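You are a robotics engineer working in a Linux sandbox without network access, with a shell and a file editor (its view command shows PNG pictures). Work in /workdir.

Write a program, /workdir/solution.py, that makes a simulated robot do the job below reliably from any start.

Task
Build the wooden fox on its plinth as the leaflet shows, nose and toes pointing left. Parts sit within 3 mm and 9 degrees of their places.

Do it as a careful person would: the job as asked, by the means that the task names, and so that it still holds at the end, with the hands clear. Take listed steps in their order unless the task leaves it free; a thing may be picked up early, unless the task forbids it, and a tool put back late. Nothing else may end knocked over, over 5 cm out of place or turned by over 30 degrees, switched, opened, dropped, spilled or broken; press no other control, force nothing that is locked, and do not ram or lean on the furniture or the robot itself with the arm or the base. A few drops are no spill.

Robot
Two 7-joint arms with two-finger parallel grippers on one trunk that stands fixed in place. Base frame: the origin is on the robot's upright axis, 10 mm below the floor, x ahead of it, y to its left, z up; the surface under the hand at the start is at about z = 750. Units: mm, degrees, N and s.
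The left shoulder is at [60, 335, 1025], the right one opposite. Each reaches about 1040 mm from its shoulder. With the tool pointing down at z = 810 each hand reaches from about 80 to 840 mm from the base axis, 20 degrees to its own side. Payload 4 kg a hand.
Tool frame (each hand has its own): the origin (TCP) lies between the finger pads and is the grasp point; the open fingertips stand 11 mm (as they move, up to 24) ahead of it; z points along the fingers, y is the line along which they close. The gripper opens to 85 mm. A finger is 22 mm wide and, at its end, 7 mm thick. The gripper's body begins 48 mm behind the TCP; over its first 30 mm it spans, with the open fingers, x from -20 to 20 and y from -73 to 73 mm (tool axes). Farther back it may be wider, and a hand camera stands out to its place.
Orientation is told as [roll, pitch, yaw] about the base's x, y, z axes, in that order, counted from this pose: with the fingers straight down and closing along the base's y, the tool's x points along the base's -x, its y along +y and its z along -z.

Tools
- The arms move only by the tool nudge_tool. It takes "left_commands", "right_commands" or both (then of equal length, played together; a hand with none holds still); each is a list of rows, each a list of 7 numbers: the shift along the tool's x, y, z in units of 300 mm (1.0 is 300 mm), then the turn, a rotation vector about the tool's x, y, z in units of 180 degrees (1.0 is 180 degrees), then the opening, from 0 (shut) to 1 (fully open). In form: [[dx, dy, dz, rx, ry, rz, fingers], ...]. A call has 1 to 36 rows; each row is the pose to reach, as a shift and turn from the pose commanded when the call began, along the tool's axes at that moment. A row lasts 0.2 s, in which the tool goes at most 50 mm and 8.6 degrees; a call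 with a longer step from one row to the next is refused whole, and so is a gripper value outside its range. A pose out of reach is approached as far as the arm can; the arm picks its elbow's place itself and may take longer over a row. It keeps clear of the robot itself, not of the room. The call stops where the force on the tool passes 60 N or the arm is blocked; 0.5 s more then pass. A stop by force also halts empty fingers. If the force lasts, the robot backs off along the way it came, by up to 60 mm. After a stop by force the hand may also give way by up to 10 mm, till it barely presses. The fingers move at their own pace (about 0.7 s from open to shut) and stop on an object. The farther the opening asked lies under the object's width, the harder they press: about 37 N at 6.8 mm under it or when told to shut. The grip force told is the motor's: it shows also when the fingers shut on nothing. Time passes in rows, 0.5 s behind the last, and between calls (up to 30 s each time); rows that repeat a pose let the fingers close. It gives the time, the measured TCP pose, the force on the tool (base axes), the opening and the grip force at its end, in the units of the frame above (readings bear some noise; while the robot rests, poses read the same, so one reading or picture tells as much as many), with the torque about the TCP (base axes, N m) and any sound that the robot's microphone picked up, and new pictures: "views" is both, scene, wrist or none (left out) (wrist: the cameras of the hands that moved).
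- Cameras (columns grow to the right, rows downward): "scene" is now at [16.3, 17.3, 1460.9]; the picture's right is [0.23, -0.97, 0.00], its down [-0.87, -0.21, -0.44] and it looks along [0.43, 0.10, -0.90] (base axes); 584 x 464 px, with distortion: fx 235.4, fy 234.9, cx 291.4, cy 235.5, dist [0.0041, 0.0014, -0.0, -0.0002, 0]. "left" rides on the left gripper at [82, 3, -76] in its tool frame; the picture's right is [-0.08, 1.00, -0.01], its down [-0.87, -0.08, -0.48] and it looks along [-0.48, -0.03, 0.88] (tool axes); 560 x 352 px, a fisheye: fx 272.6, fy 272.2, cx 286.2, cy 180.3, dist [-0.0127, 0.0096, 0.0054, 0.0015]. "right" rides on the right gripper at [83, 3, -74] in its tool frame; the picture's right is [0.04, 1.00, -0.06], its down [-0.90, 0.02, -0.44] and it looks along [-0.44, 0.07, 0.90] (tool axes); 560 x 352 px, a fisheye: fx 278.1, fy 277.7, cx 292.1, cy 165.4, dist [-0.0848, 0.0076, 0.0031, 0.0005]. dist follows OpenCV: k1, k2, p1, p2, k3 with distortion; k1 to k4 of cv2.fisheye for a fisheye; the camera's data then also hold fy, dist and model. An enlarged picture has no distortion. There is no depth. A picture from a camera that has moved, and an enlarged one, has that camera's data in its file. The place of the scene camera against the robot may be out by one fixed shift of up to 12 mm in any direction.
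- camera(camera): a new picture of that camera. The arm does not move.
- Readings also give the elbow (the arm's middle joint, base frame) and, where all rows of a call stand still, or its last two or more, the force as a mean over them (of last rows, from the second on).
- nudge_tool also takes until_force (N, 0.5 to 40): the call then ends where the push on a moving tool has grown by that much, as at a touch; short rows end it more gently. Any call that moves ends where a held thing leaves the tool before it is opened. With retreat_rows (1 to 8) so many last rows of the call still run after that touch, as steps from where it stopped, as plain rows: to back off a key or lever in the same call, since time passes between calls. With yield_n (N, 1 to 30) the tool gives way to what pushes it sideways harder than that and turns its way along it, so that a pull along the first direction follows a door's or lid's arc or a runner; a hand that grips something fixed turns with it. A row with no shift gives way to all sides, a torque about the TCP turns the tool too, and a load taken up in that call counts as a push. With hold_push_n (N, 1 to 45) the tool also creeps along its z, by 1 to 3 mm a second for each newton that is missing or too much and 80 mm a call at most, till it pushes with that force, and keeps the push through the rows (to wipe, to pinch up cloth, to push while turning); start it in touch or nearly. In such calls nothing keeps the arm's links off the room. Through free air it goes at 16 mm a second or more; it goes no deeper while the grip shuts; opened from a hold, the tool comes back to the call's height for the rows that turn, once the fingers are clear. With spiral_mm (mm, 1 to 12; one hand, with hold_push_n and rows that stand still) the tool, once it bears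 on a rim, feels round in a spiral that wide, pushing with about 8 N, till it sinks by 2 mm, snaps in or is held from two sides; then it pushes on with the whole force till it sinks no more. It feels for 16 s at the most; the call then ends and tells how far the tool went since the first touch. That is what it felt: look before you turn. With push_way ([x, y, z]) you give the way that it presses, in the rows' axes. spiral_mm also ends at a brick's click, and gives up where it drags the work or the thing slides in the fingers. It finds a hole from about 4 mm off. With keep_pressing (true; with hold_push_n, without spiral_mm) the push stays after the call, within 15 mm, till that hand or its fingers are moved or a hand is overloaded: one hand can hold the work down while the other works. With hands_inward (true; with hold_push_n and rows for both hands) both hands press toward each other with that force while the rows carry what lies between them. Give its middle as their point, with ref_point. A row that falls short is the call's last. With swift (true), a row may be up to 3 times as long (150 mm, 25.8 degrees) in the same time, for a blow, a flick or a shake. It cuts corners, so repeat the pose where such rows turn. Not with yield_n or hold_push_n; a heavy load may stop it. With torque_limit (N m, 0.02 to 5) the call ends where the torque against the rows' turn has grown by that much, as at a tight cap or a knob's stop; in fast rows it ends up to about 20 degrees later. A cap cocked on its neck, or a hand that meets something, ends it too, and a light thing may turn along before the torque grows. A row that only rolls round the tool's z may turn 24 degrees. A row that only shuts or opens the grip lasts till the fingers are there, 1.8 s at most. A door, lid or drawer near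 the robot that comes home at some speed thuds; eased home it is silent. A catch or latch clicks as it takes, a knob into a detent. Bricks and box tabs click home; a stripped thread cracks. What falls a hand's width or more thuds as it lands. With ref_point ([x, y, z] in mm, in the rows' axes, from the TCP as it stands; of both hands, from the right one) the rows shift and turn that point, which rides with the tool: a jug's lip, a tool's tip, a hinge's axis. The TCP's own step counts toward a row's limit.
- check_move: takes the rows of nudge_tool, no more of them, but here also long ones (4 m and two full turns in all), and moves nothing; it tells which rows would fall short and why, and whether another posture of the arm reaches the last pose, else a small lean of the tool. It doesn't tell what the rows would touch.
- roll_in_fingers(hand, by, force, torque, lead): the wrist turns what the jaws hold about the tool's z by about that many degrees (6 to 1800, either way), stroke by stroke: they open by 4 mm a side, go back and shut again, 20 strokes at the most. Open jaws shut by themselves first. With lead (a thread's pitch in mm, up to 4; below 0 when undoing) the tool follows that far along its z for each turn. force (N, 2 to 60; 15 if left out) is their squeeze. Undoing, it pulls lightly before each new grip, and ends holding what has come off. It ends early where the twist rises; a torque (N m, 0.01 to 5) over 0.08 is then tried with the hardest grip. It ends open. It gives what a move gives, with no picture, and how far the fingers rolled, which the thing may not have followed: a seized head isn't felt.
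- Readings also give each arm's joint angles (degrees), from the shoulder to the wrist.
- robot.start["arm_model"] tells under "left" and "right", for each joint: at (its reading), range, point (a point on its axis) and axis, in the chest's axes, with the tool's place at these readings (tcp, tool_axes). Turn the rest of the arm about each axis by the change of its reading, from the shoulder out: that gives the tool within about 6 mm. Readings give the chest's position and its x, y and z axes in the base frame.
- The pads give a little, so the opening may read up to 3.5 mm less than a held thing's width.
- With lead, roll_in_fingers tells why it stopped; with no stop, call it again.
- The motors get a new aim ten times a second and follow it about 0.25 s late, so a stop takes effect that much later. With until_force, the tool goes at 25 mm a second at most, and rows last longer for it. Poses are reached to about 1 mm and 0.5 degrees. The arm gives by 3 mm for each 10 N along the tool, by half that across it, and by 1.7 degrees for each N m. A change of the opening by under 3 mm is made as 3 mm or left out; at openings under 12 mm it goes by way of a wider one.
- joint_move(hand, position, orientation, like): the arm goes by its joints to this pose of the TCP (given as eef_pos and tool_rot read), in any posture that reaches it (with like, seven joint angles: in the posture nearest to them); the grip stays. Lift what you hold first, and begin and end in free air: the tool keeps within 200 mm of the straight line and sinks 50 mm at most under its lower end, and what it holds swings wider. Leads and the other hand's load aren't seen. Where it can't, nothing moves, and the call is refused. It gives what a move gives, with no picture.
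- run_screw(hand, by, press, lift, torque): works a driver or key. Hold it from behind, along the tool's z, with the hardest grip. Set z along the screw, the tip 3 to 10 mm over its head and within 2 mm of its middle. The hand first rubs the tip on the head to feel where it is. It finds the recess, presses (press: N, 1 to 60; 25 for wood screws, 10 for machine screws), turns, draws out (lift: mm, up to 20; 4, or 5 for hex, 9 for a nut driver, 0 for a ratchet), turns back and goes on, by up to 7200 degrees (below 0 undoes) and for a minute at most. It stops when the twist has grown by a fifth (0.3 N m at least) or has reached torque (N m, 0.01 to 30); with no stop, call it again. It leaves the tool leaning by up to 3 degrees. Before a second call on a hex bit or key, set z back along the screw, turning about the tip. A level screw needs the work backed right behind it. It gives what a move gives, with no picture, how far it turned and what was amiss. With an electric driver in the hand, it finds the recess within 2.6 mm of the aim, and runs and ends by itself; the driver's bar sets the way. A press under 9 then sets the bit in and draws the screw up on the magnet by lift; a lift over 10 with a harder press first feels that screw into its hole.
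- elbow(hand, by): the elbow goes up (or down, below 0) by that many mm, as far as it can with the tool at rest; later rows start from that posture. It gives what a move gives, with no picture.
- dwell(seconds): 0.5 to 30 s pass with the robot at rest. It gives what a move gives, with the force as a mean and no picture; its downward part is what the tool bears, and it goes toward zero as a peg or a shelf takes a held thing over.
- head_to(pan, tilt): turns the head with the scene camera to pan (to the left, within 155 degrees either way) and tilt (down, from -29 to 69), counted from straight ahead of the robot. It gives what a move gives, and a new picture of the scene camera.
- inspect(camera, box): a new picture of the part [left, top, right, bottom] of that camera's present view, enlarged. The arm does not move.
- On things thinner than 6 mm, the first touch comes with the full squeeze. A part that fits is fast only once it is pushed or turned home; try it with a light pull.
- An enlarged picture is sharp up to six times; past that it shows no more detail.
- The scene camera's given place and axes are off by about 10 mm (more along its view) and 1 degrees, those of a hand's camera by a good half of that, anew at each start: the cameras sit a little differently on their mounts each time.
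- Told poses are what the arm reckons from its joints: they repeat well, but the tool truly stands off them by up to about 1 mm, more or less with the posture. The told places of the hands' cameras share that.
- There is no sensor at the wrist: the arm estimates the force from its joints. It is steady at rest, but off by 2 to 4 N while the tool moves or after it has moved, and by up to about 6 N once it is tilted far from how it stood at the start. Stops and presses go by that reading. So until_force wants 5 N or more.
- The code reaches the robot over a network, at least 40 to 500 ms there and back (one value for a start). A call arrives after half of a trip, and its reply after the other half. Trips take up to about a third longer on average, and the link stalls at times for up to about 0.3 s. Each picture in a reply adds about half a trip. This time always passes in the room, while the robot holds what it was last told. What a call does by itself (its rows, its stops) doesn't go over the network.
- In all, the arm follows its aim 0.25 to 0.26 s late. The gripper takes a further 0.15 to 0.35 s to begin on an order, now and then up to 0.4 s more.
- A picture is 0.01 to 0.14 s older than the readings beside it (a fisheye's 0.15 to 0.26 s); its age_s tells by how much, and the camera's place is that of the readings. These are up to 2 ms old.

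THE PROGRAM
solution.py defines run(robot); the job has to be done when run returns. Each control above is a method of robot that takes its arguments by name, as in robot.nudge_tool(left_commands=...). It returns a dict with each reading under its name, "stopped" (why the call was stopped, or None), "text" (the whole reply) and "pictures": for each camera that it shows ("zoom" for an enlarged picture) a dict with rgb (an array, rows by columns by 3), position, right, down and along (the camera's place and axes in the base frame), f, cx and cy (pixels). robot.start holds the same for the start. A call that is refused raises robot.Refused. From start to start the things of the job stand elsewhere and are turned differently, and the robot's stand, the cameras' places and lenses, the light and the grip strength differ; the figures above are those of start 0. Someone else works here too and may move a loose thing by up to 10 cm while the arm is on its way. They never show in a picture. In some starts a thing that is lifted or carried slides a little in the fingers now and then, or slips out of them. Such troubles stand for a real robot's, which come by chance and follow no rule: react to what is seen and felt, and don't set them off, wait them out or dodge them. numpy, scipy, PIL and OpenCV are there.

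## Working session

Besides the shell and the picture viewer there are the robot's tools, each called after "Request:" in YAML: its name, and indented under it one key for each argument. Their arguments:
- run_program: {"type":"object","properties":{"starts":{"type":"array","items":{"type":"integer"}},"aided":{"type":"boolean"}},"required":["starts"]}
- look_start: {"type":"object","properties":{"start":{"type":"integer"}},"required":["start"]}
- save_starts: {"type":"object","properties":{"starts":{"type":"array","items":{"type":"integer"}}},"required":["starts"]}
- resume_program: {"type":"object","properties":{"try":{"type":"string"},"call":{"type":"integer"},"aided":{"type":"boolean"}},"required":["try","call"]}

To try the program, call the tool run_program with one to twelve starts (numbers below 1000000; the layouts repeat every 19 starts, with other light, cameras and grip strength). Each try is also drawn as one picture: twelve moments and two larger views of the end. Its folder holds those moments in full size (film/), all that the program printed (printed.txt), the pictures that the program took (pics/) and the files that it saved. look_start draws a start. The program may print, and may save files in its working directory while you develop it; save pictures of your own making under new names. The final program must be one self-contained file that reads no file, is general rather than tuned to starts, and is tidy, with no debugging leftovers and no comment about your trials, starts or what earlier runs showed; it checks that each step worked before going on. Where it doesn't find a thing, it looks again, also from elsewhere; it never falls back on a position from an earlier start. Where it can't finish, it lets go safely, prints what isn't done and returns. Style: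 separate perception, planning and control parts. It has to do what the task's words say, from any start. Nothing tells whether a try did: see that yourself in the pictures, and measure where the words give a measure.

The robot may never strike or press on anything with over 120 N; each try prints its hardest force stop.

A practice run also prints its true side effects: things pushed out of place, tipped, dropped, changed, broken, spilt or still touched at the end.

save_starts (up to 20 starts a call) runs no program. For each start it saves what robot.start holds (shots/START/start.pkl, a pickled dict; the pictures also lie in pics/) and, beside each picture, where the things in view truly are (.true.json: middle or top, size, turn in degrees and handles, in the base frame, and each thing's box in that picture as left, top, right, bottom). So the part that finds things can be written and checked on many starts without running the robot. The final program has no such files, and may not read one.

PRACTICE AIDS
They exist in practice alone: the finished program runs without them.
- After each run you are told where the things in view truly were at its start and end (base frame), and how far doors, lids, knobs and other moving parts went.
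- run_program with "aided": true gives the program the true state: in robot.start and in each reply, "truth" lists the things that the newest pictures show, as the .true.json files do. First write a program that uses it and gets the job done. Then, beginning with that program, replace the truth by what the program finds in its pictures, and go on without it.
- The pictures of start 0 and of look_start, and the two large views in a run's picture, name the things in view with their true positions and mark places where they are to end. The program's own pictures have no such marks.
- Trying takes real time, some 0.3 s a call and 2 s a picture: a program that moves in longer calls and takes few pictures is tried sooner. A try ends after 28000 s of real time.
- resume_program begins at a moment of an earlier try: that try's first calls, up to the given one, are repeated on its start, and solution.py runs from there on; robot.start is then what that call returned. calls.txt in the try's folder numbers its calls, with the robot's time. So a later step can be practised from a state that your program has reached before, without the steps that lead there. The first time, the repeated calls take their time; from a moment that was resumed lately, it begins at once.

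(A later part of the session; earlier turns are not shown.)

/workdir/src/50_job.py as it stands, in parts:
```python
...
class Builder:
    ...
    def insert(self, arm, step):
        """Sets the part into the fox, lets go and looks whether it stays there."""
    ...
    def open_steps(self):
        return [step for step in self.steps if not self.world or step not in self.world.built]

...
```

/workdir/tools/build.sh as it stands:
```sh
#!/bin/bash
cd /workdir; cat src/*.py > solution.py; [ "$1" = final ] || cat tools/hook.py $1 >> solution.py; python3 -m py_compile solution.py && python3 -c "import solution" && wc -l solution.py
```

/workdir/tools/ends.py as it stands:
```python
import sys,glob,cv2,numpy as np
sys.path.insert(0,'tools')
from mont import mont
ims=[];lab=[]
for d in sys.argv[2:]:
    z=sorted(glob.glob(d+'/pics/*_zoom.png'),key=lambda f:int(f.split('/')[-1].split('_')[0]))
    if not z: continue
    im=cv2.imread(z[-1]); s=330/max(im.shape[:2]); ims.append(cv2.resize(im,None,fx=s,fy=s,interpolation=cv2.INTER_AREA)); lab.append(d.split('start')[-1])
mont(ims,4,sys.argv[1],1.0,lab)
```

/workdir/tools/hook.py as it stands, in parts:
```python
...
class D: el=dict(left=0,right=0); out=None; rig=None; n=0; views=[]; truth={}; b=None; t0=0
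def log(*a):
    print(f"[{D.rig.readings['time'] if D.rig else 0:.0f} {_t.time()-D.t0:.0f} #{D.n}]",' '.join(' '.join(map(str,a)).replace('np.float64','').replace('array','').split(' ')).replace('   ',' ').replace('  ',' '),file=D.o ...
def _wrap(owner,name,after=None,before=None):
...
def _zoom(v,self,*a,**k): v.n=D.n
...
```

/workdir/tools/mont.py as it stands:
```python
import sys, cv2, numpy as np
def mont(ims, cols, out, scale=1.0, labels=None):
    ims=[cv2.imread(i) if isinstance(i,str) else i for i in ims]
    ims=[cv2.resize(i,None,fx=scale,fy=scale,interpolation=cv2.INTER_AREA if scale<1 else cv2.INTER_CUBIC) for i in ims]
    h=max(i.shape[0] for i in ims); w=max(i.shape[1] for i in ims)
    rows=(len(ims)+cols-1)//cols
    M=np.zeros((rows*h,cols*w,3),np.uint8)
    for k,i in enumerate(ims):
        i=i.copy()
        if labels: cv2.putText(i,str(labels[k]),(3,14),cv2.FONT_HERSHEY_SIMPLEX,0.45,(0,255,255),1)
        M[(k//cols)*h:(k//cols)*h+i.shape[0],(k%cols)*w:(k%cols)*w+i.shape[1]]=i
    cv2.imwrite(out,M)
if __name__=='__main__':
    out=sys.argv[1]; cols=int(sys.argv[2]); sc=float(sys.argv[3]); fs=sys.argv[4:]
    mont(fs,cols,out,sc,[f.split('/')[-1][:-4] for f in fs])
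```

View /workdir/runs/032_start930006/film.png

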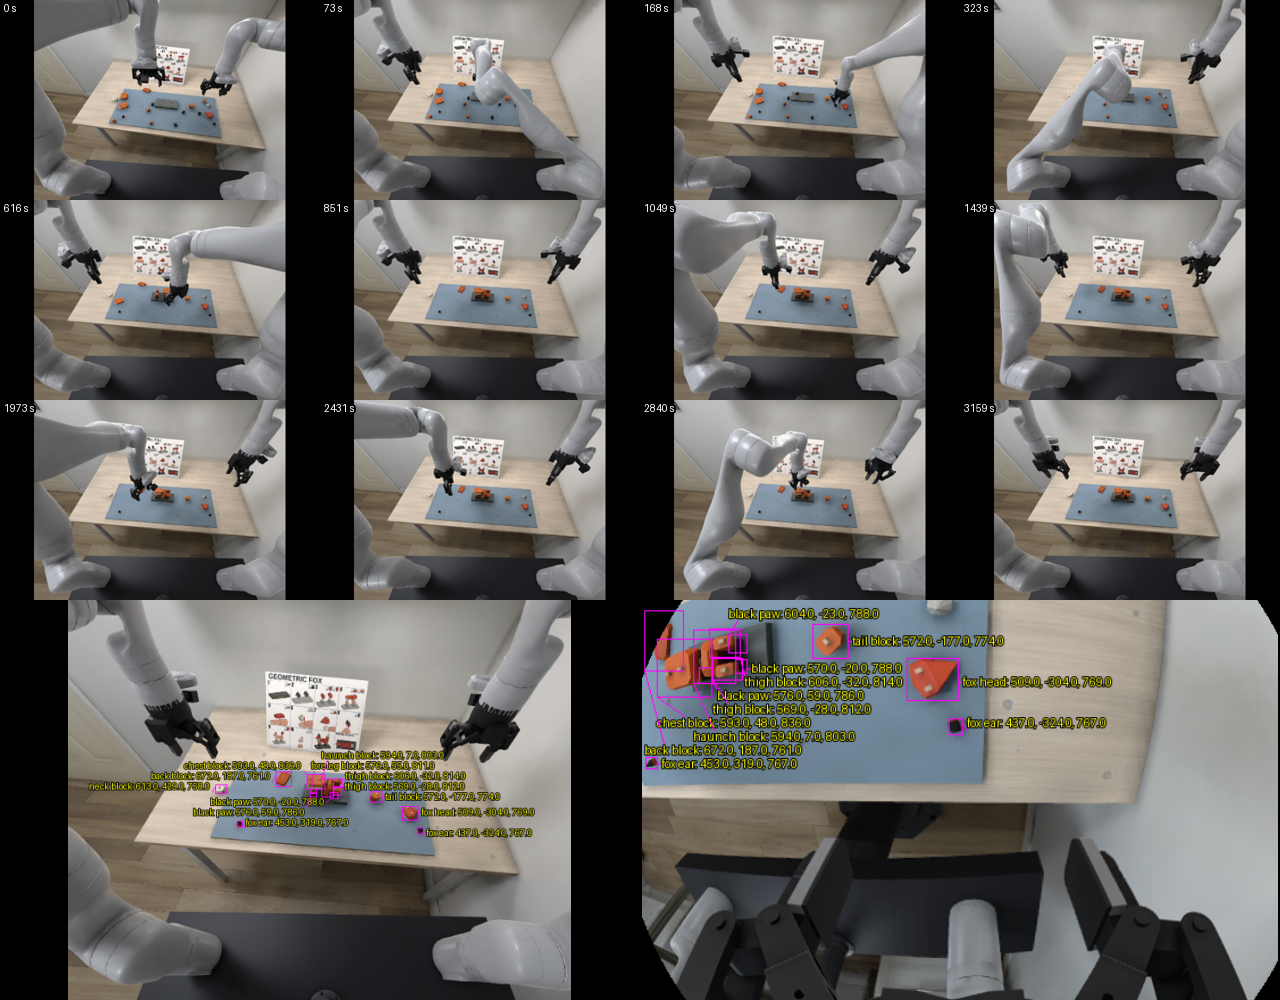

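```bash
cd /workdir && cp solution.py keep/solution_032.py && python3 tools/ends.py tmp/ends.png runs/032* && ls runs/032_start930006 && ls runs/032_start930006/pics | wc -l && sed -n 1,5p runs/032_start930006/calls.txt | cut -c1-250; cat tools/hook.py; ls tools tmp | head -120
```

```text
calls.txt
film
film.png
pics
printed.txt
solution.py
1360
1 0.1 s camera
2 0.5 s camera
3 3.0 s nudge_tool
4 5.4 s elbow
5 6.7 s nudge_tool

# ---------------- dev hook ----------------
import time as _t, pickle as _pk, traceback as _tb, os as _os
np.set_printoptions(precision=2,suppress=True,linewidth=220)
class D: el=dict(left=0,right=0); out=None; rig=None; n=0; views=[]; truth={}; b=None; t0=0
def log(*a):
    print(f"[{D.rig.readings['time'] if D.rig else 0:.0f} {_t.time()-D.t0:.0f} #{D.n}]",' '.join(' '.join(map(str,a)).replace('np.float64','').replace('array','').split(' ')).replace('   ',' ').replace('  ',' '),file=D.out,flush=True)
def _wrap(owner,name,after=None,before=None):
    f=getattr(owner,name) if owner else globals()[name]
    def g(*a,**k):
        if before: before(*a,**k)
        r=f(*a,**k)
        if after: after(r,*a,**k)
        return r
    if owner: setattr(owner,name,g)
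    else: globals()[name]=g
def _draw(view,things,tag,others=()):
    im=np.ascontiguousarray((255*(view.rgb[...,::-1].clip(0,255)/255)**0.7).astype(np.uint8))
    for t in things:
        o=Outline(view,t,in_the_way(view.covers+solids_of([x for x in others if x is not t]),t,view.eye))
        for q in o.pixels: cv2.circle(im,(int(q[0]*8),int(q[1]*8)),8,(0,255,0),-1,cv2.LINE_AA,3)
        if len(o.pixels): cv2.putText(im,f'{t.shape.name} {t.match:.2f}',(int(o.pixels[:,0].min()),max(30,int(o.pixels[:,1].min())-4)),0,0.55,(255,0,255),2)
    cv2.imwrite(f'o{view.n:04d}_{tag}.jpg',im)
def _call(r,self,control,**k):
    D.rig=self; D.n+=1
    for t in r.get('truth') or []: pass
    if r.get('truth') is not None: D.truth=r['truth']
    D.text=r['text']
    if 'right_elbow' in r:
        if control=='elbow': log('   elbow',k['hand'],D.el[k['hand']],'->',r[k['hand']+'_elbow'])
        D.el={s:r[s+'_elbow'] for s in ('left','right')}
    if r.get('stopped') and 'as much as was asked' not in r['stopped']: log('   stopped:',r['stopped'][:200])
    snd=[l for l in r['text'].splitlines() if 'sound' in l.lower() or 'heard' in l.lower()]
    if snd: log('   sound',snd)
_wrap(Rig,'call',_call)
def _zoom(v,self,*a,**k): v.n=D.n
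_wrap(Rig,'zoom',_zoom)
def _s(t): return f"{t.shape.name}@{t.pose[:3,3].round(1)} yaw {np.degrees(np.arctan2(t.pose[1,0],t.pose[0,0])):.1f} tilt {t.tilt:.1f} m{t.edges:.2f} p{t.paint:.2f} s{t.seen:.2f}" if t else 'None'
def _th(t): return t and (t.shape.name,t.shape.scale,t.pose,t.covariance,t.edges,t.paint,t.seen)
def _keep(kind,view,**k):
    c=view.camera
    with open('views.pkl','ab') as f: _pk.dump(dict(kind=kind,n=view.n,cam=(c.name,c.correction,c.board_warmth,c.table_warmth,c.board_value),covers=[(s.corners,s.planes) for s in view.covers],told=view.told,focal=view.focal,middle=view.middle,png=cv2.imencode('.png',view.raw)[1],truth=D.truth,**k),f)
def _vinit(r,self,picture,*a,**k): self.raw=picture['rgb']; self.n=D.n
_wrap(View,'__init__',_vinit)
def _sp(r,view,guess,riders=()): log('plinth',view.camera.name,_s(r)); _draw(view,[r] if r else guess,'plinth'); _keep('plinth',view,guess=[_th(g) for g in guess],riders=[_th(g) for g in riders],result=_th(r))
_wrap(None,'sight_plinth',_sp)
_wrap(None,'calibrate',lambda r,s,t:t and log('cal',_s(r),round(r.shape.scale,4),'res',round(D.res,2),list(t.values()),[untwist(c.correction) for c in {v.camera:0 for v,_ in s}]))
def _loc(r,view,exp,others=(),*a,**k):
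    log('  locate',_s(r),'miss',r and untwist(inv(exp.pose)@r.pose)); _draw(view,[r or exp],'loc_'+exp.shape.name+('' if r else '_FAIL'),others)
    _keep('locate',view,guess=_th(exp),result=_th(r),others=[_th(o) for o in others],args=(a,k))
_wrap(None,'locate',_loc)
def _parts(r,self,view):
    log(' parts',view.camera.name,'; '.join(_s(t) for t in r)); _draw(view,r,'find',r+self.world.fixed)
    b=self.bench
    _keep('find',view,result=[_th(t) for t in r],built=[_th(t) for t in self.world.built.values()],hints=[_th(t) for t in self.world.loose],bench={**b.__dict__,'plinth':_th(b.plinth)})
_wrap(Builder,'parts_in',_parts)
_wrap(Builder,'survey',lambda r,self:log('SURVEY',len(self.world.loose),sorted(t.shape.name for t in self.world.loose)))
_wrap(Builder,'attempt',before=lambda self,*a:(setattr(D,'b',self),log('STEP',self.open_steps[0].name,self.open_steps[0].position[:2])))
_wrap(Builder,'review',before=lambda self:log('REVIEW'))
_wrap(Planner,'next_move',lambda p,*a:log(' plan',p and (p.side,_s(p.thing),untwist(p.grasp.tool@pose(FINGERS_DOWN)).round(),round(p.grasp.width,1),round(p.opening),None if p.place is None else untwist(p.place).round())))
_wrap(Arm,'set_fingers',lambda r,self,o:log('  fingers',round(o,1),self.width,self.reading('gripper_force'),'F',self.reading('ft_force')))
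def _fol(r,self,path,**k):
    e=(self.tool-path[-1])[:3,3]; q=np.round(self.reading('joint angles')).astype(int)
    if 'until_force' in k: log('  feel','STOP' if r else '',e,'F',self.reading('ft_force'),'q',q)
    elif k.get('step')==4.5: log('  ROCK',e,self.reading('ft_force'))
    elif k.get('free') and (r or norm(e)>2): log('  FOLLOW',self.side,r and r[:60],e,self.tool[:3,3],q,self.reading('ft_force'),'' if r else D.text[:D.text.find('time')][:300])
_wrap(Arm,'follow',_fol)
_wrap(World,'build_in',lambda r,self,t,step:log(' BUILT',step.name,untwist(inv(self.drawn(step).pose)@t.pose)))
_wrap(World,'follow',lambda r,self,*a:D.pl is not self.bench.plinth and log('  SLIDE',(self.bench.plinth.centre-D.pl.centre).round(1)),before=lambda self,*a:setattr(D,'pl',self.bench.plinth))
_wrap(None,'least_squares',lambda r,*a,**k:setattr(D,'res',abs(r.fun).mean()))
_wrap(Trouble,'__init__',lambda r,self,*a:log('TROUBLE',*a))
_run=run
def run(robot):
    D.out=open('out.txt','w'); D.t0=_t.time(); D.n=0; D.rig=None
    import builtins; globals()['print']=lambda *a,**k: builtins.print(*a,**k) if 'file' in k or a[0]=='built' else None
    try: _run(robot)
    except Exception: log(_tb.format_exc()); print('built','EXC',_tb.format_exc()[-200:])
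    try:
        b=D.b; o=b.overview; c=b.bench.plinth.centre
        cv2.imwrite('endfox.png',b.rig.zoom(o.camera,o.frame,np.vstack([t.surroundings(10) for t in b.world.fixed])).raw[...,::-1])
        cv2.imwrite('leaflet.png',b.rig.zoom(o.camera,o.frame,c+block((230,380),(-260,160),(0,120))).raw[...,::-1])
    except Exception: pass
    log('END'); D.b and _pk.dump(dict(plinth=_th(D.b.bench.plinth),built=[(s.name,s.position,_th(t)) for s,t in D.b.world.built.items()]),open('end.pkl','wb')); print('built',D.b and len(D.b.world.built),'t',D.rig.readings['time'],'wall',round(_t.time()-D.t0))
_wrap(Arm,'push_home',lambda r,self,t:log('  PUSH',r,(self.tool-t)[:3,3],self.reading('ft_force')))
tmp:
a.png
all.py
b.png
bench.pkl
col.py
e1.py
e10.py
e2.py
e3.py
e4.py
e5.py
e6.py
e7.py
e8.py
e9.py
ef.txt
ends.png
ends023.png
f1.py
f2.py
f3.py
g0.py
he.pkl
hook_setup.py
k.py
layouts.pkl
m.png
m_back.pkl
m_chest.pkl
m_ear.pkl
m_foreleg.pkl
m_haunch.pkl
m_head.pkl
m_neck.pkl
m_paw.pkl
m_tail.pkl
m_thigh.pkl
m_tip.pkl
mc.py
mc2.py
mkbench.py
model25.pkl
model25b.pkl
model6.pkl
model6b.pkl
n1.py
n2.py
n3.py
n4.py
n5.py
n6.py
n7.py
p1.py
p2.py
sc.py
src_ctx3
t1.py
t10.py
t11.py
t12.py
t13.py
t14.py
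t15.py
t16.py
t17.py
t18.py
t19.py
t2.py
t3.py
t4.py
t5.py
t6.py
t7.py
t8.py
t9.py
v1.py
wu.py
x1.py
x2.py

tools:
build.sh
dbg.py
dev.py
ed.py
ends.py
evalfind.py
hook.py
lg.sh
mfit.py
mfit2.py
mont.py
pic.sh
show.py
sum.sh
```

View /workdir/tmp/ends.png

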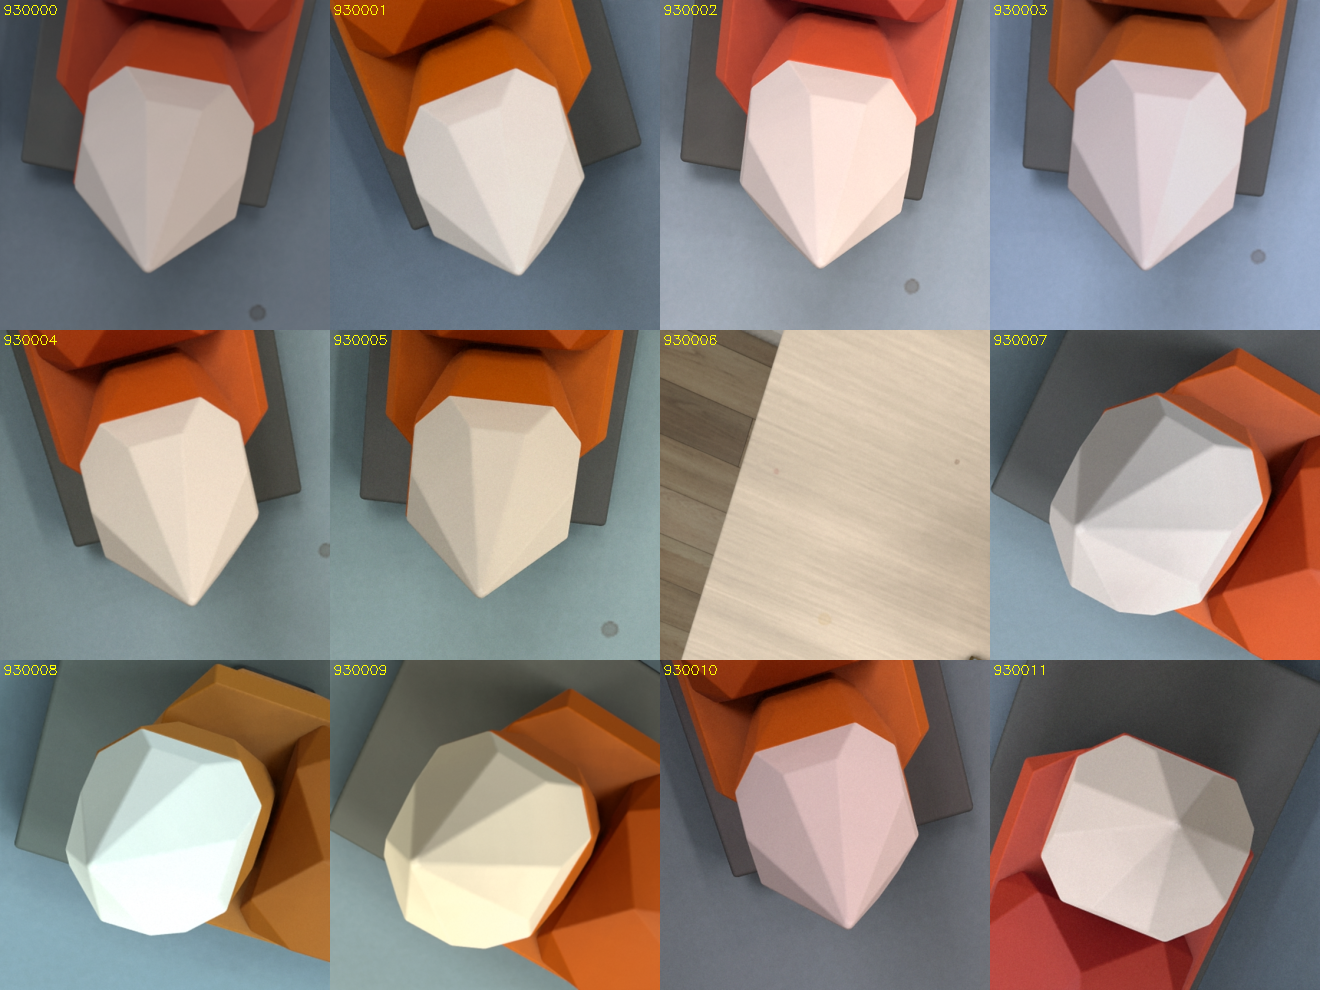

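```bash
cd /workdir && cat tools/mont.py | head -30; ls runs/032_start930006/pics | grep png | sed -n 60,200p | tr '\n' ' '; echo; awk '$2>430 && $2<860' runs/032_start930006/calls.txt | awk '{printf "%s:%s:%s ", $1,$2,substr($4,1,3)}'
```

```text
import sys, cv2, numpy as np
def mont(ims, cols, out, scale=1.0, labels=None):
    ims=[cv2.imread(i) if isinstance(i,str) else i for i in ims]
    ims=[cv2.resize(i,None,fx=scale,fy=scale,interpolation=cv2.INTER_AREA if scale<1 else cv2.INTER_CUBIC) for i in ims]
    h=max(i.shape[0] for i in ims); w=max(i.shape[1] for i in ims)
    rows=(len(ims)+cols-1)//cols
    M=np.zeros((rows*h,cols*w,3),np.uint8)
    for k,i in enumerate(ims):
        i=i.copy()
        if labels: cv2.putText(i,str(labels[k]),(3,14),cv2.FONT_HERSHEY_SIMPLEX,0.45,(0,255,255),1)
        M[(k//cols)*h:(k//cols)*h+i.shape[0],(k%cols)*w:(k%cols)*w+i.shape[1]]=i
    cv2.imwrite(out,M)
if __name__=='__main__':
    out=sys.argv[1]; cols=int(sys.argv[2]); sc=float(sys.argv[3]); fs=sys.argv[4:]
    mont(fs,cols,out,sc,[f.split('/')[-1][:-4] for f in fs])
1052_zoom.png 1054_zoom.png 1056_zoom.png 1058_zoom.png 105_zoom.png 1060_zoom.png 1068_zoom.png 1070_zoom.png 1071_zoom.png 1072_zoom.png 1073_zoom.png 1074_zoom.png 1075_zoom.png 1076_zoom.png 1077_zoom.png 1078_zoom.png 1079_zoom.png 1088_zoom.png 1090_zoom.png 1092_zoom.png 1094_zoom.png 1096_zoom.png 1098_zoom.png 1100_zoom.png 1102_zoom.png 1104_zoom.png 1109_zoom.png 1111_zoom.png 1113_zoom.png 1115_zoom.png 1117_zoom.png 1119_zoom.png 1121_zoom.png 1123_zoom.png 1125_zoom.png 1128_zoom.png 112_zoom.png 1130_zoom.png 1132_zoom.png 1135_zoom.png 1137_zoom.png 1139_zoom.png 1141_zoom.png 1142_zoom.png 1143_zoom.png 1144_zoom.png 1145_zoom.png 1146_zoom.png 1147_zoom.png 1148_zoom.png 1149_zoom.png 1150_zoom.png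 1153_zoom.png 1156_zoom.png 1159_zoom.png 115_zoom.png 1161_zoom.png 1164_zoom.png 1167_zoom.png 1170_zoom.png 1172_zoom.png 1174_zoom.png 1179_zoom.png 1181_zoom.png 1183_zoom.png 1185_zoom.png 1187_zoom.png 1189_zoom.png 1191_zoom.png 1193_zoom.png 1195_zoom.png 1198_zoom.png 1200_zoom.png 1202_zoom.png 1205_zoom.png 1207_zoom.png 1209_zoom.png 1212_zoom.png 1213_zoom.png 1214_zoom.png 1215_zoom.png 1216_zoom.png 1217_zoom.png 1218_zoom.png 1219_zoom.png 1220_zoom.png 1221_zoom.png 1226_zoom.png 1230_zoom.png 1233_zoom.png 1236_zoom.png 123_zoom.png 1240_zoom.png 1242_zoom.png 1244_zoom.png 1246_zoom.png 1248_zoom.png 124_zoom.png 1253_zoom.png 1255_zoom.png 1257_zoom.png 1259_zoom.png 125_zoom.png 1261_zoom.png 1263_zoom.png 1265_zoom.png 1268_zoom.png 1270_zoom.png 1273_zoom.png 1275_zoom.png 1277_zoom.png 1280_zoom.png 1282_zoom.png 1284_zoom.png 1286_zoom.png 1287_zoom.png 1288_zoom.png 1289_zoom.png 1290_zoom.png 1291_zoom.png 1292_zoom.png 1293_zoom.png 1294_zoom.png 1295_zoom.png 1304_zoom.png 1306_zoom.png 1308_zoom.png 1310_zoom.png 1312_zoom.png 1314_zoom.png 1316_zoom.png 1318_zoom.png 131_zoom.png 1320_zoom.png 1334_zoom.png 1336_zoom.png 1338_zoom.png 1340_zoom.png 1342_zoom.png 1344_zoom.png 1346_zoom.png 
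267:430.3:nud 268:432.1:elb 269:434.0:nud 270:436.5:elb 271:436.7:ins 272:439.0:nud 273:440.6:nud 274:444.8:nud 275:445.0:ins 276:446.1:ins 277:446.5:ins 278:448.0:nud 279:449.9:nud 280:451.7:nud 281:452.6:nud 282:452.9:ins 283:454.8:nud 284:456.2:nud 285:456.4:ins 286:459.1:nud 287:461.2:nud 288:461.4:ins 289:464.6:nud 290:464.9:ins 291:467.4:nud 292:469.0:nud 293:471.3:nud 294:473.2:nud 295:473.5:ins 296:474.5:ins 297:474.9:ins 298:476.3:nud 299:477.7:nud 300:479.4:nud 301:480.4:nud 302:480.6:ins 303:482.8:nud 304:484.2:nud 305:484.5:ins 306:489.1:nud 307:491.8:nud 308:494.0:nud 309:494.2:ins 310:497.5:nud 311:497.7:ins 312:500.2:nud 313:501.8:nud 314:504.1:nud 315:505.9:elb 316:508.1:nud 317:508.3:ins 318:509.2:ins 319:509.6:ins 320:510.8:nud 321:512.7:nud 322:514.5:nud 323:515.4:nud 324:515.7:ins 325:517.6:nud 326:519.0:nud 327:519.2:ins 328:523.6:nud 329:526.0:nud 330:527.4:nud 331:528.8:elb 332:530.5:nud 333:531.9:elb 334:532.1:ins 335:535.7:nud 336:535.9:ins 337:538.6:nud 338:540.7:nud 339:544.4:nud 340:546.8:nud 341:547.0:ins 342:548.0:ins 343:548.4:ins 344:550.7:nud 345:552.1:nud 346:553.8:nud 347:554.8:nud 348:555.0:ins 349:556.6:nud 350:557.9:nud 351:558.1:ins 352:562.5:nud 353:562.8:ins 354:563.9:ins 355:565.2:ins 356:567.4:ins 357:569.9:ins 358:570.4:ins 359:572.0:ins 360:573.4:ins 361:576.7:ins 362:579.3:ins 363:583.9:nud 364:585.9:elb 365:587.9:nud 366:588.1:ins 367:592.2:nud 368:594.3:elb 369:594.5:ins 370:598.4:nud 371:598.6:ins 372:602.9:nud 373:603.1:ins 374:606.7:nud 375:607.0:ins 376:611.4:nud 377:611.6:ins 378:616.5:nud 379:616.7:ins 380:619.9:nud 381:620.2:ins 382:624.0:nud 383:624.3:ins 384:631.0:nud 385:633.0:nud 386:635.0:nud 387:636.2:nud 388:638.3:nud 389:638.5:ins 390:641.7:nud 391:642.0:ins 392:645.8:nud 393:647.2:nud 394:647.4:ins 395:653.0:nud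 396:653.3:ins 397:657.4:nud 398:658.8:nud 399:660.9:nud 400:661.2:ins 401:664.3:nud 402:664.6:ins 403:667.3:nud 404:670.0:nud 405:674.2:nud 406:674.4:ins 407:675.6:ins 408:676.1:ins 409:678.2:nud 410:679.9:nud 411:681.7:nud 412:682.6:nud 413:682.9:ins 414:684.6:nud 415:686.0:nud 416:686.2:ins 417:690.0:nud 418:691.6:elb 419:693.2:nud 420:695.0:elb 421:696.8:nud 422:698.0:elb 423:698.3:ins 424:701.1:elb 425:703.5:nud 426:703.7:ins 427:705.8:nud 428:707.9:nud 429:710.6:nud 430:711.9:elb 431:713.3:nud 432:714.5:elb 433:717.0:nud 434:718.3:elb 435:718.6:ins 436:720.9:nud 437:722.5:nud 438:723.8:nud 439:725.6:elb 440:727.5:nud 441:728.9:nud 442:730.6:nud 443:732.5:elb 444:732.7:ins 445:735.8:nud 446:736.0:ins 447:738.4:nud 448:740.6:nud 449:743.4:nud 450:746.1:nud 451:746.3:ins 452:747.5:ins 453:749.8:nud 454:751.9:nud 455:752.2:ins 456:755.2:nud 457:757.2:nud 458:758.6:nud 459:762.0:nud 460:762.2:ins 461:766.2:nud 462:766.5:ins 463:769.4:nud 464:769.6:ins 465:772.9:nud 466:773.2:ins 467:776.1:nud 468:776.3:ins 469:779.1:nud 470:779.4:ins 471:782.6:nud 472:782.9:ins 473:785.6:nud 474:785.9:ins 475:788.6:nud 476:788.9:ins 477:791.5:nud 478:791.8:ins 479:794.5:nud 480:794.7:ins 481:798.0:nud 482:798.2:ins 483:801.0:nud 484:801.2:ins 485:803.9:nud 486:804.2:ins 487:807.5:nud 488:807.7:ins 489:817.1:nud 490:818.7:nud 491:821.3:elb 492:822.7:nud 493:824.5:nud 494:824.7:ins 495:831.4:nud 496:833.0:elb 497:836.7:nud 498:839.9:nud 499:841.2:nud 500:841.5:ins 501:845.7:nud 502:845.9:ins 503:850.9:nud 504:852.3:nud 505:852.5:ins 506:853.6:ins 507:854.6:ins 508:856.6:ins 509:858.5:ins 
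```

```bash
cd /workdir/runs/032_start930006/pics && python3 ../../../tools/mont.py /workdir/tmp/a.png 5 0.42 $(for n in 336 341 342 343 348 351 402 406 407 408 413 416 423 451 452 460 462 464 466 468; do echo ${n}_zoom.png; done)
```

```text
[ WARN:0@0.009] global loadsave.cpp:275 findDecoder imread_('336_zoom.png'): can't open/read file: check file path/integrity
[ WARN:0@0.009] global loadsave.cpp:275 findDecoder imread_('341_zoom.png'): can't open/read file: check file path/integrity
[ WARN:0@0.009] global loadsave.cpp:275 findDecoder imread_('342_zoom.png'): can't open/read file: check file path/integrity
[ WARN:0@0.009] global loadsave.cpp:275 findDecoder imread_('343_zoom.png'): can't open/read file: check file path/integrity
[ WARN:0@0.009] global loadsave.cpp:275 findDecoder imread_('348_zoom.png'): can't open/read file: check file path/integrity
[ WARN:0@0.009] global loadsave.cpp:275 findDecoder imread_('351_zoom.png'): can't open/read file: check file path/integrity
[ WARN:0@0.055] global loadsave.cpp:275 findDecoder imread_('408_zoom.png'): can't open/read file: check file path/integrity
[ WARN:0@0.055] global loadsave.cpp:275 findDecoder imread_('413_zoom.png'): can't open/read file: check file path/integrity
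[ WARN:0@0.055] global loadsave.cpp:275 findDecoder imread_('416_zoom.png'): can't open/read file: check file path/integrity
[ WARN:0@0.072] global loadsave.cpp:275 findDecoder imread_('451_zoom.png'): can't open/read file: check file path/integrity
[ WARN:0@0.072] global loadsave.cpp:275 findDecoder imread_('452_zoom.png'): can't open/read file: check file path/integrity
[ WARN:0@0.072] global loadsave.cpp:275 findDecoder imread_('460_zoom.png'): can't open/read file: check file path/integrity
[ WARN:0@0.072] global loadsave.cpp:275 findDecoder imread_('462_zoom.png'): can't open/read file: check file path/integrity
[ WARN:0@0.088] global loadsave.cpp:275 findDecoder imread_('466_zoom.png'): can't open/read file: check file path/integrity
[ WARN:0@0.088] global loadsave.cpp:275 findDecoder imread_('468_zoom.png'): can't open/read file: check file path/integrity
Traceback (most recent call last):
  File "/workdir/runs/032_start930006/pics/../../../tools/mont.py", line 15, in <module>
    mont(fs,cols,out,sc,[f.split('/')[-1][:-4] for f in fs])
    ~~~~^^^^^^^^^^^^^^^^^^^^^^^^^^^^^^^^^^^^^^^^^^^^^^^^^^^^
  File "/workdir/runs/032_start930006/pics/../../../tools/mont.py", line 4, in mont
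    ims=[cv2.resize(i,None,fx=scale,fy=scale,interpolation=cv2.INTER_AREA if scale<1 else cv2.INTER_CUBIC) for i in ims]
         ~~~~~~~~~~^^^^^^^^^^^^^^^^^^^^^^^^^^^^^^^^^^^^^^^^^^^^^^^^^^^^^^^^^^^^^^^^^^^^^^^^^^^^^^^^^^^^^^^
cv2.error: OpenCV(4.12.0) /io/opencv/modules/imgproc/src/resize.cpp:4208: error: (-215:Assertion failed) !ssize.empty() in function 'resize'
```

View /workdir/tmp/a.png

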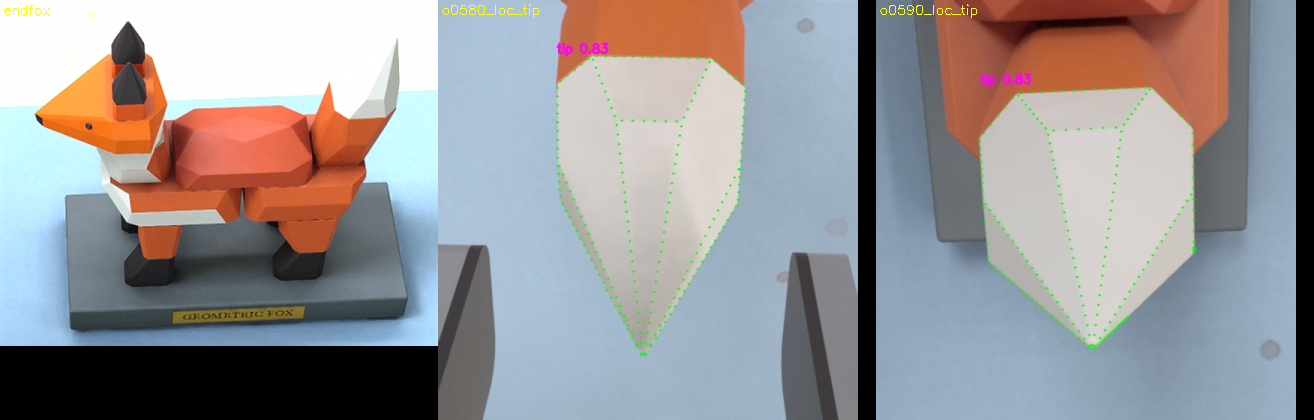

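```bash
cd /workdir && cat > tools/bycall.py <<'E'
import sys,glob,os,re
sys.path.insert(0,'/workdir/tools')
from mont import mont
run,out,cols,sc=sys.argv[1:5]; want=list(map(int,sys.argv[5:]))
calls=[l.split() for l in open(run+'/calls.txt')]
ins=[int(c[0]) for c in calls if c[3]=='inspect']
fs=sorted(glob.glob(run+'/pics/*_zoom.png'),key=lambda f:int(os.path.basename(f).split('_')[0]))
print(len(ins),len(fs))
m=dict(zip(ins,fs))
mont([m[w] for w in want],int(cols),out,float(sc),[f"{w} ({os.path.basename(m[w])[:-9]})" for w in want])
E
python3 tools/bycall.py runs/032_start930006 tmp/a.png 5 0.42 336 341 342 343 348 351 402 406 407 408 413 416 423 451 452 460 462 464 466 468
```

```text
674 674
```

View /workdir/tmp/a.png

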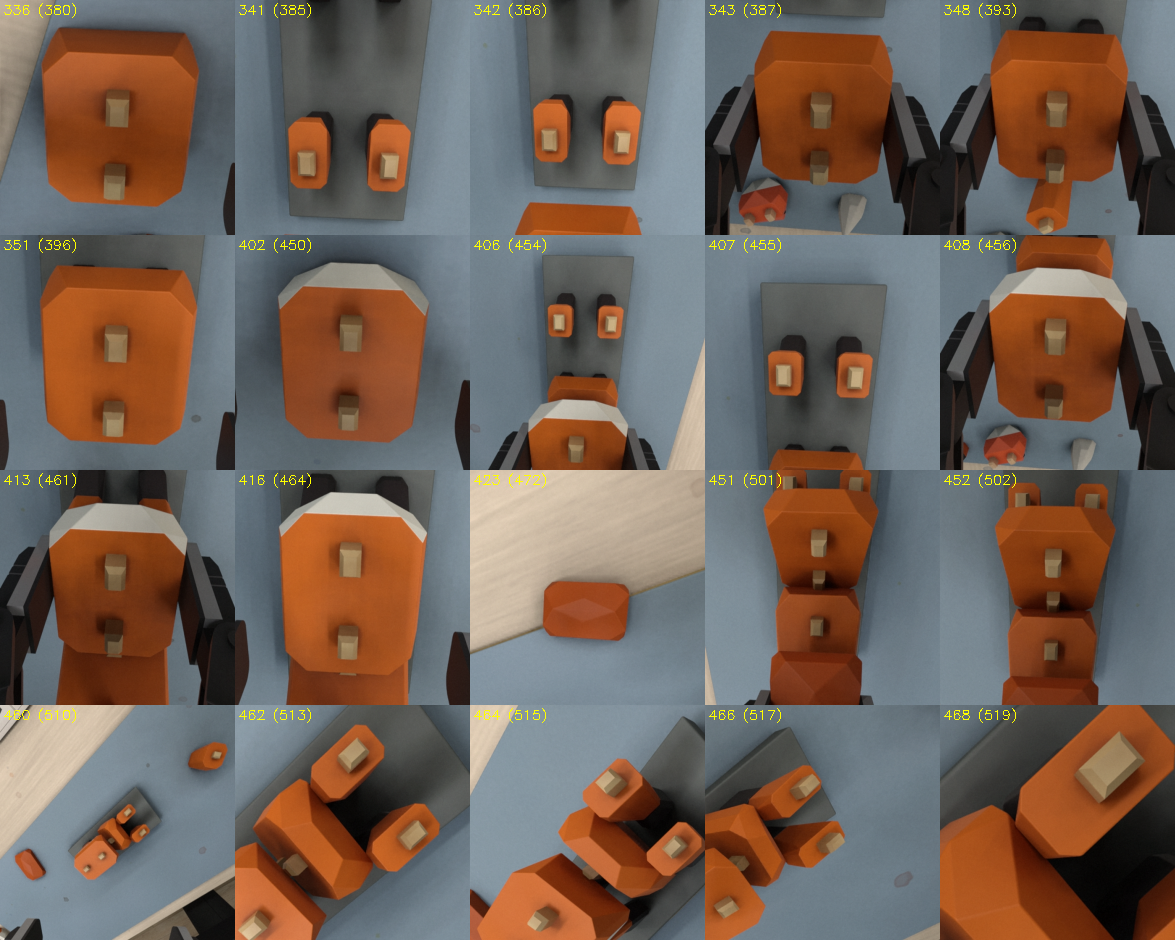

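```bash
cd /workdir && cat > tmp/hook_stop.py <<'E'

def _stop(self):
    if self.open_steps[0].name=='back': raise RuntimeError('stop after chest')
_wrap(Builder,'attempt',before=_stop)
def _tr(v,self,*a,**k):
    if D.b and D.b.open_steps and D.b.open_steps[0].name in('haunch','chest','thigh'):
        log('   truth',[t for t in D.truth if any(n in str(t.get('name')) for n in('haunch','chest','thigh'))])
_wrap(Rig,'zoom',_tr)
E
tools/build.sh tmp/hook_stop.py; python3 tools/bycall.py runs/032_start930006 tmp/b.png 3 0.8 351 406 407 408 413 416
```

```text
2158 solution.py
674 674
```

View /workdir/tmp/b.png

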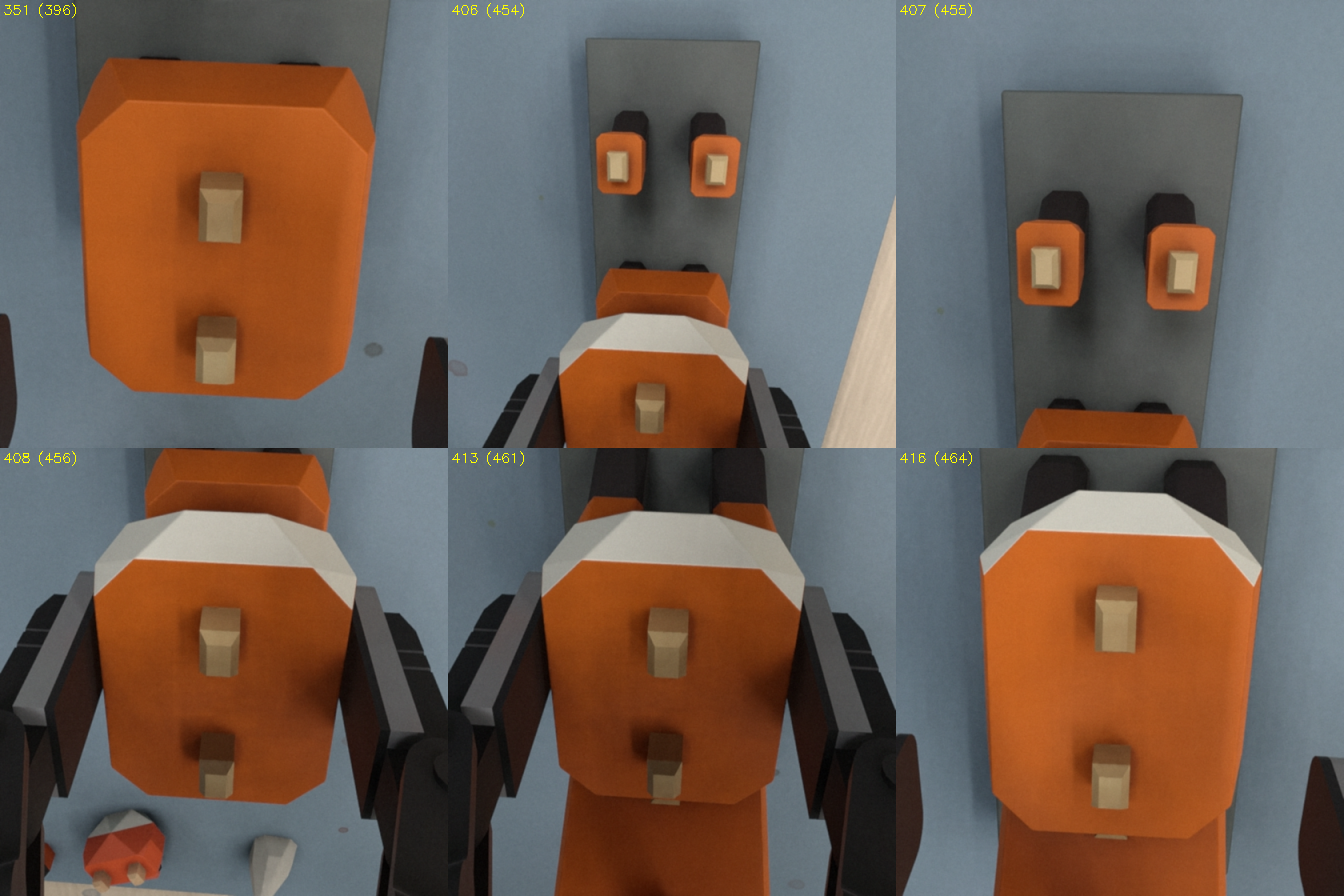

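Request:
run_program:
  starts: [930006]
  aided: true

```text
start 930006: the program ran to its end; ended at 547 s after 336 calls; force stops 0; side effects: none; picture: runs/033_start930006/film.png
truly, at the start (base frame, mm): black paw middle [522.0, -115.0, 767.0], turned -42.0 degrees; black paw middle [577.0, 123.0, 767.0], turned -8.0 degrees; black paw middle [518.0, -233.0, 767.0], turned 9.0 degrees; black paw middle [414.0, -57.0, 767.0], turned 18.0 degrees; foreleg block middle [414.0, 113.0, 769.0], turned 132.0 degrees; foreleg block middle [413.0, 373.0, 769.0], turned 92.0 degrees; thigh block middle [631.0, -282.0, 769.0], turned -31.0 degrees; thigh block middle [518.0, 146.0, 769.0], turned -35.0 degrees; chest block middle [544.0, 343.0, 767.0], turned -63.0 degrees; haunch block middle [640.0, 362.0, 767.0], turned -166.0 degrees; back block middle [730.0, 188.0, 760.0], turned -116.0 degrees; neck block middle [613.0, 429.0, 758.0], turned 5.0 degrees; fox head middle [509.0, -304.0, 769.0], turned 112.0 degrees; fox ear middle [453.0, 319.0, 767.0], turned 177.0 degrees; fox ear middle [437.0, -324.0, 767.0], turned -75.0 degrees; tail block middle [572.0, -177.0, 774.0], turned -145.0 degrees
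truly, at the end (base frame, mm): black paw middle [610.0, 56.0, 786.0], turned -94.0 degrees; black paw middle [570.0, -18.0, 786.0], turned -94.0 degrees; black paw middle [575.0, 58.0, 786.0], turned -94.0 degrees; black paw middle [604.0, -21.0, 786.0], turned -94.0 degrees; foreleg block middle [610.0, 51.0, 811.0], turned -94.0 degrees; foreleg block middle [575.0, 53.0, 811.0], turned 86.0 degrees; thigh block middle [570.0, -21.0, 811.0], turned -94.0 degrees; thigh block middle [604.0, -23.0, 811.0], turned -94.0 degrees; chest block middle [592.0, 46.0, 836.0], turned -94.0 degrees; haunch block middle [588.0, -19.0, 835.0], turned -94.0 degrees; back block middle [730.0, 188.0, 760.0], turned -116.0 degrees; neck block middle [613.0, 429.0, 758.0], turned 5.0 degrees; fox head middle [509.0, -304.0, 769.0], turned 112.0 degrees; fox ear middle [453.0, 319.0, 767.0], turned 177.0 degrees; fox ear middle [437.0, -324.0, 767.0], turned -75.0 degrees; tail block middle [572.0, -177.0, 774.0], turned -145.0 degrees
built EXC , in _stop
    if self.open_steps[0].name=='back': raise RuntimeError('stop after chest')
                                        ^^^^^^^^^^^^^^^^^^^^^^^^^^^^^^^^^^^^^^
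RuntimeError: stop after chest

built 10 t 545.6 wall 484
```

```bash
cd /workdir && tail -32 runs/033_start930006/out.txt | cut -c1-700 | grep -v "^ \|Traceback" | tail -24; cat > solution.py <<'E'
import numpy as np
def run(robot):
    s=robot.start
    for k in ('left_eef_pos','left_tool_rot','left_ft_force','left_width','left_joint angles','right_eef_pos'): print(k,s.get(k))
    r=robot.inspect(camera='scene',box=[240,170,350,260])
    for t in r['truth']:
        if any(n in t['name'] for n in('haunch','chest','thigh','foreleg')): print({k:v for k,v in t.items() if k!='box'})
E
```

```text
[534 466 #325]  truth [{'name': 'thigh block', 'centre': [570.0, -21.0, 811.0], 'size': [30.0, 16.0, 34.0], 'yaw': -94.0, 'tilt': 0, 'foot_top_z': [793.0, 828.0]}, {'name': 'thigh block', 'centre': [604.0, -23.0, 811.0], 'size': [30.0, 16.0, 34.0], 'yaw': -94.0, 'tilt': 0, 'foot_top_z': [793.0, 828.0]}, {'name': 'chest block', 'centre': [588.0, -11.0, 878.0], 'size': [68.0, 52.0, 31.0], 'yaw': -94.0, 'tilt': 0, 'foot_top_z': [863.0, 893.0]}, {'name': 'haunch block', 'centre': [588.0, -19.0, 835.0], 'size': [61.0, 52.0, 31.0], 'yaw': -94.0, 'tilt': 0, 'foot_top_z': [820.0, 851.0]}]
[534 466 #325]  locate foreleg@[610.2 50.7 792.8] yaw -94.1 tilt 0.2 m0.84 p0.99 s0.91 miss [ 0.03 0.48 -0.39 -0.01 0.11 0.23]
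[534 466 #325]  locate foreleg@[575.6 53.2 793.5] yaw -94.2 tilt 0.1 m0.96 p0.99 s1.00 miss [-0.17 0.04 -0.18 0.03 0.08 0.05]
[534 467 #326]  truth [{'name': 'thigh block', 'centre': [570.0, -21.0, 811.0], 'size': [30.0, 16.0, 34.0], 'yaw': -94.0, 'tilt': 0, 'foot_top_z': [793.0, 828.0]}, {'name': 'thigh block', 'centre': [604.0, -23.0, 811.0], 'size': [30.0, 16.0, 34.0], 'yaw': -94.0, 'tilt': 0, 'foot_top_z': [793.0, 828.0]}, {'name': 'chest block', 'centre': [588.0, -11.0, 878.0], 'size': [68.0, 52.0, 31.0], 'yaw': -94.0, 'tilt': 0, 'foot_top_z': [863.0, 893.0]}, {'name': 'haunch block', 'centre': [588.0, -19.0, 835.0], 'size': [61.0, 52.0, 31.0], 'yaw': -94.0, 'tilt': 0, 'foot_top_z': [820.0, 851.0]}]
[534 467 #326]  locate chest@[588.5 -4.8 862.9] yaw -94.0 tilt 0.2 m0.84 p0.98 s1.00 miss [-0.03 0.07 -0.01 0.03 -0.06 -0.01]
[541 474 #329]  feel [0.86 0.25 5.34] F [-2.5, 0.9, 8.9] q [ 42 52 31 68 -26 67 -97]
[542 477 #330]  PUSH True [0.42 0.13 0.34] [-1.1, 0.8, 4.2]
[542 478 #331]  truth [{'name': 'thigh block', 'centre': [570.0, -21.0, 811.0], 'size': [30.0, 16.0, 34.0], 'yaw': -94.0, 'tilt': 0, 'foot_top_z': [793.0, 828.0]}, {'name': 'thigh block', 'centre': [604.0, -23.0, 811.0], 'size': [30.0, 16.0, 34.0], 'yaw': -94.0, 'tilt': 0, 'foot_top_z': [793.0, 828.0]}, {'name': 'chest block', 'centre': [592.0, 46.0, 836.0], 'size': [68.0, 52.0, 31.0], 'yaw': -94.0, 'tilt': 0, 'foot_top_z': [820.0, 851.0]}, {'name': 'haunch block', 'centre': [588.0, -19.0, 835.0], 'size': [61.0, 52.0, 31.0], 'yaw': -94.0, 'tilt': 0, 'foot_top_z': [820.0, 851.0]}]
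[542 478 #331]  locate chest@[593. 52. 820.4] yaw -94.1 tilt 0.1 m0.83 p0.99 s1.00 miss [ 0.04 -0.17 0.12 0.04 -0.02 0. ]
[544 481 #332]  fingers 58.5 58.5 0.0 F [-0.8, -0.4, -0.1]
[546 482 #334]  truth [{'name': 'thigh block', 'centre': [570.0, -21.0, 811.0], 'size': [30.0, 16.0, 34.0], 'yaw': -94.0, 'tilt': 0, 'foot_top_z': [793.0, 828.0]}, {'name': 'thigh block', 'centre': [604.0, -23.0, 811.0], 'size': [30.0, 16.0, 34.0], 'yaw': -94.0, 'tilt': 0, 'foot_top_z': [793.0, 828.0]}, {'name': 'chest block', 'centre': [592.0, 46.0, 836.0], 'size': [68.0, 52.0, 31.0], 'yaw': -94.0, 'tilt': 0, 'foot_top_z': [820.0, 851.0]}, {'name': 'haunch block', 'centre': [588.0, -19.0, 835.0], 'size': [61.0, 52.0, 31.0], 'yaw': -94.0, 'tilt': 0, 'foot_top_z': [820.0, 851.0]}]
[546 482 #334]  locate chest@[592.9 52.1 820.2] yaw -94.1 tilt 0.1 m0.86 p1.00 s1.00 miss [-0.11 -0.1 -0.23 0.03 0.13 -0.01]
[546 482 #334]  BUILT chest [-0.31 0.58 -0.5 0.07 0.03 0.11]
RuntimeError: stop after chest

[546 484 #336] END
```

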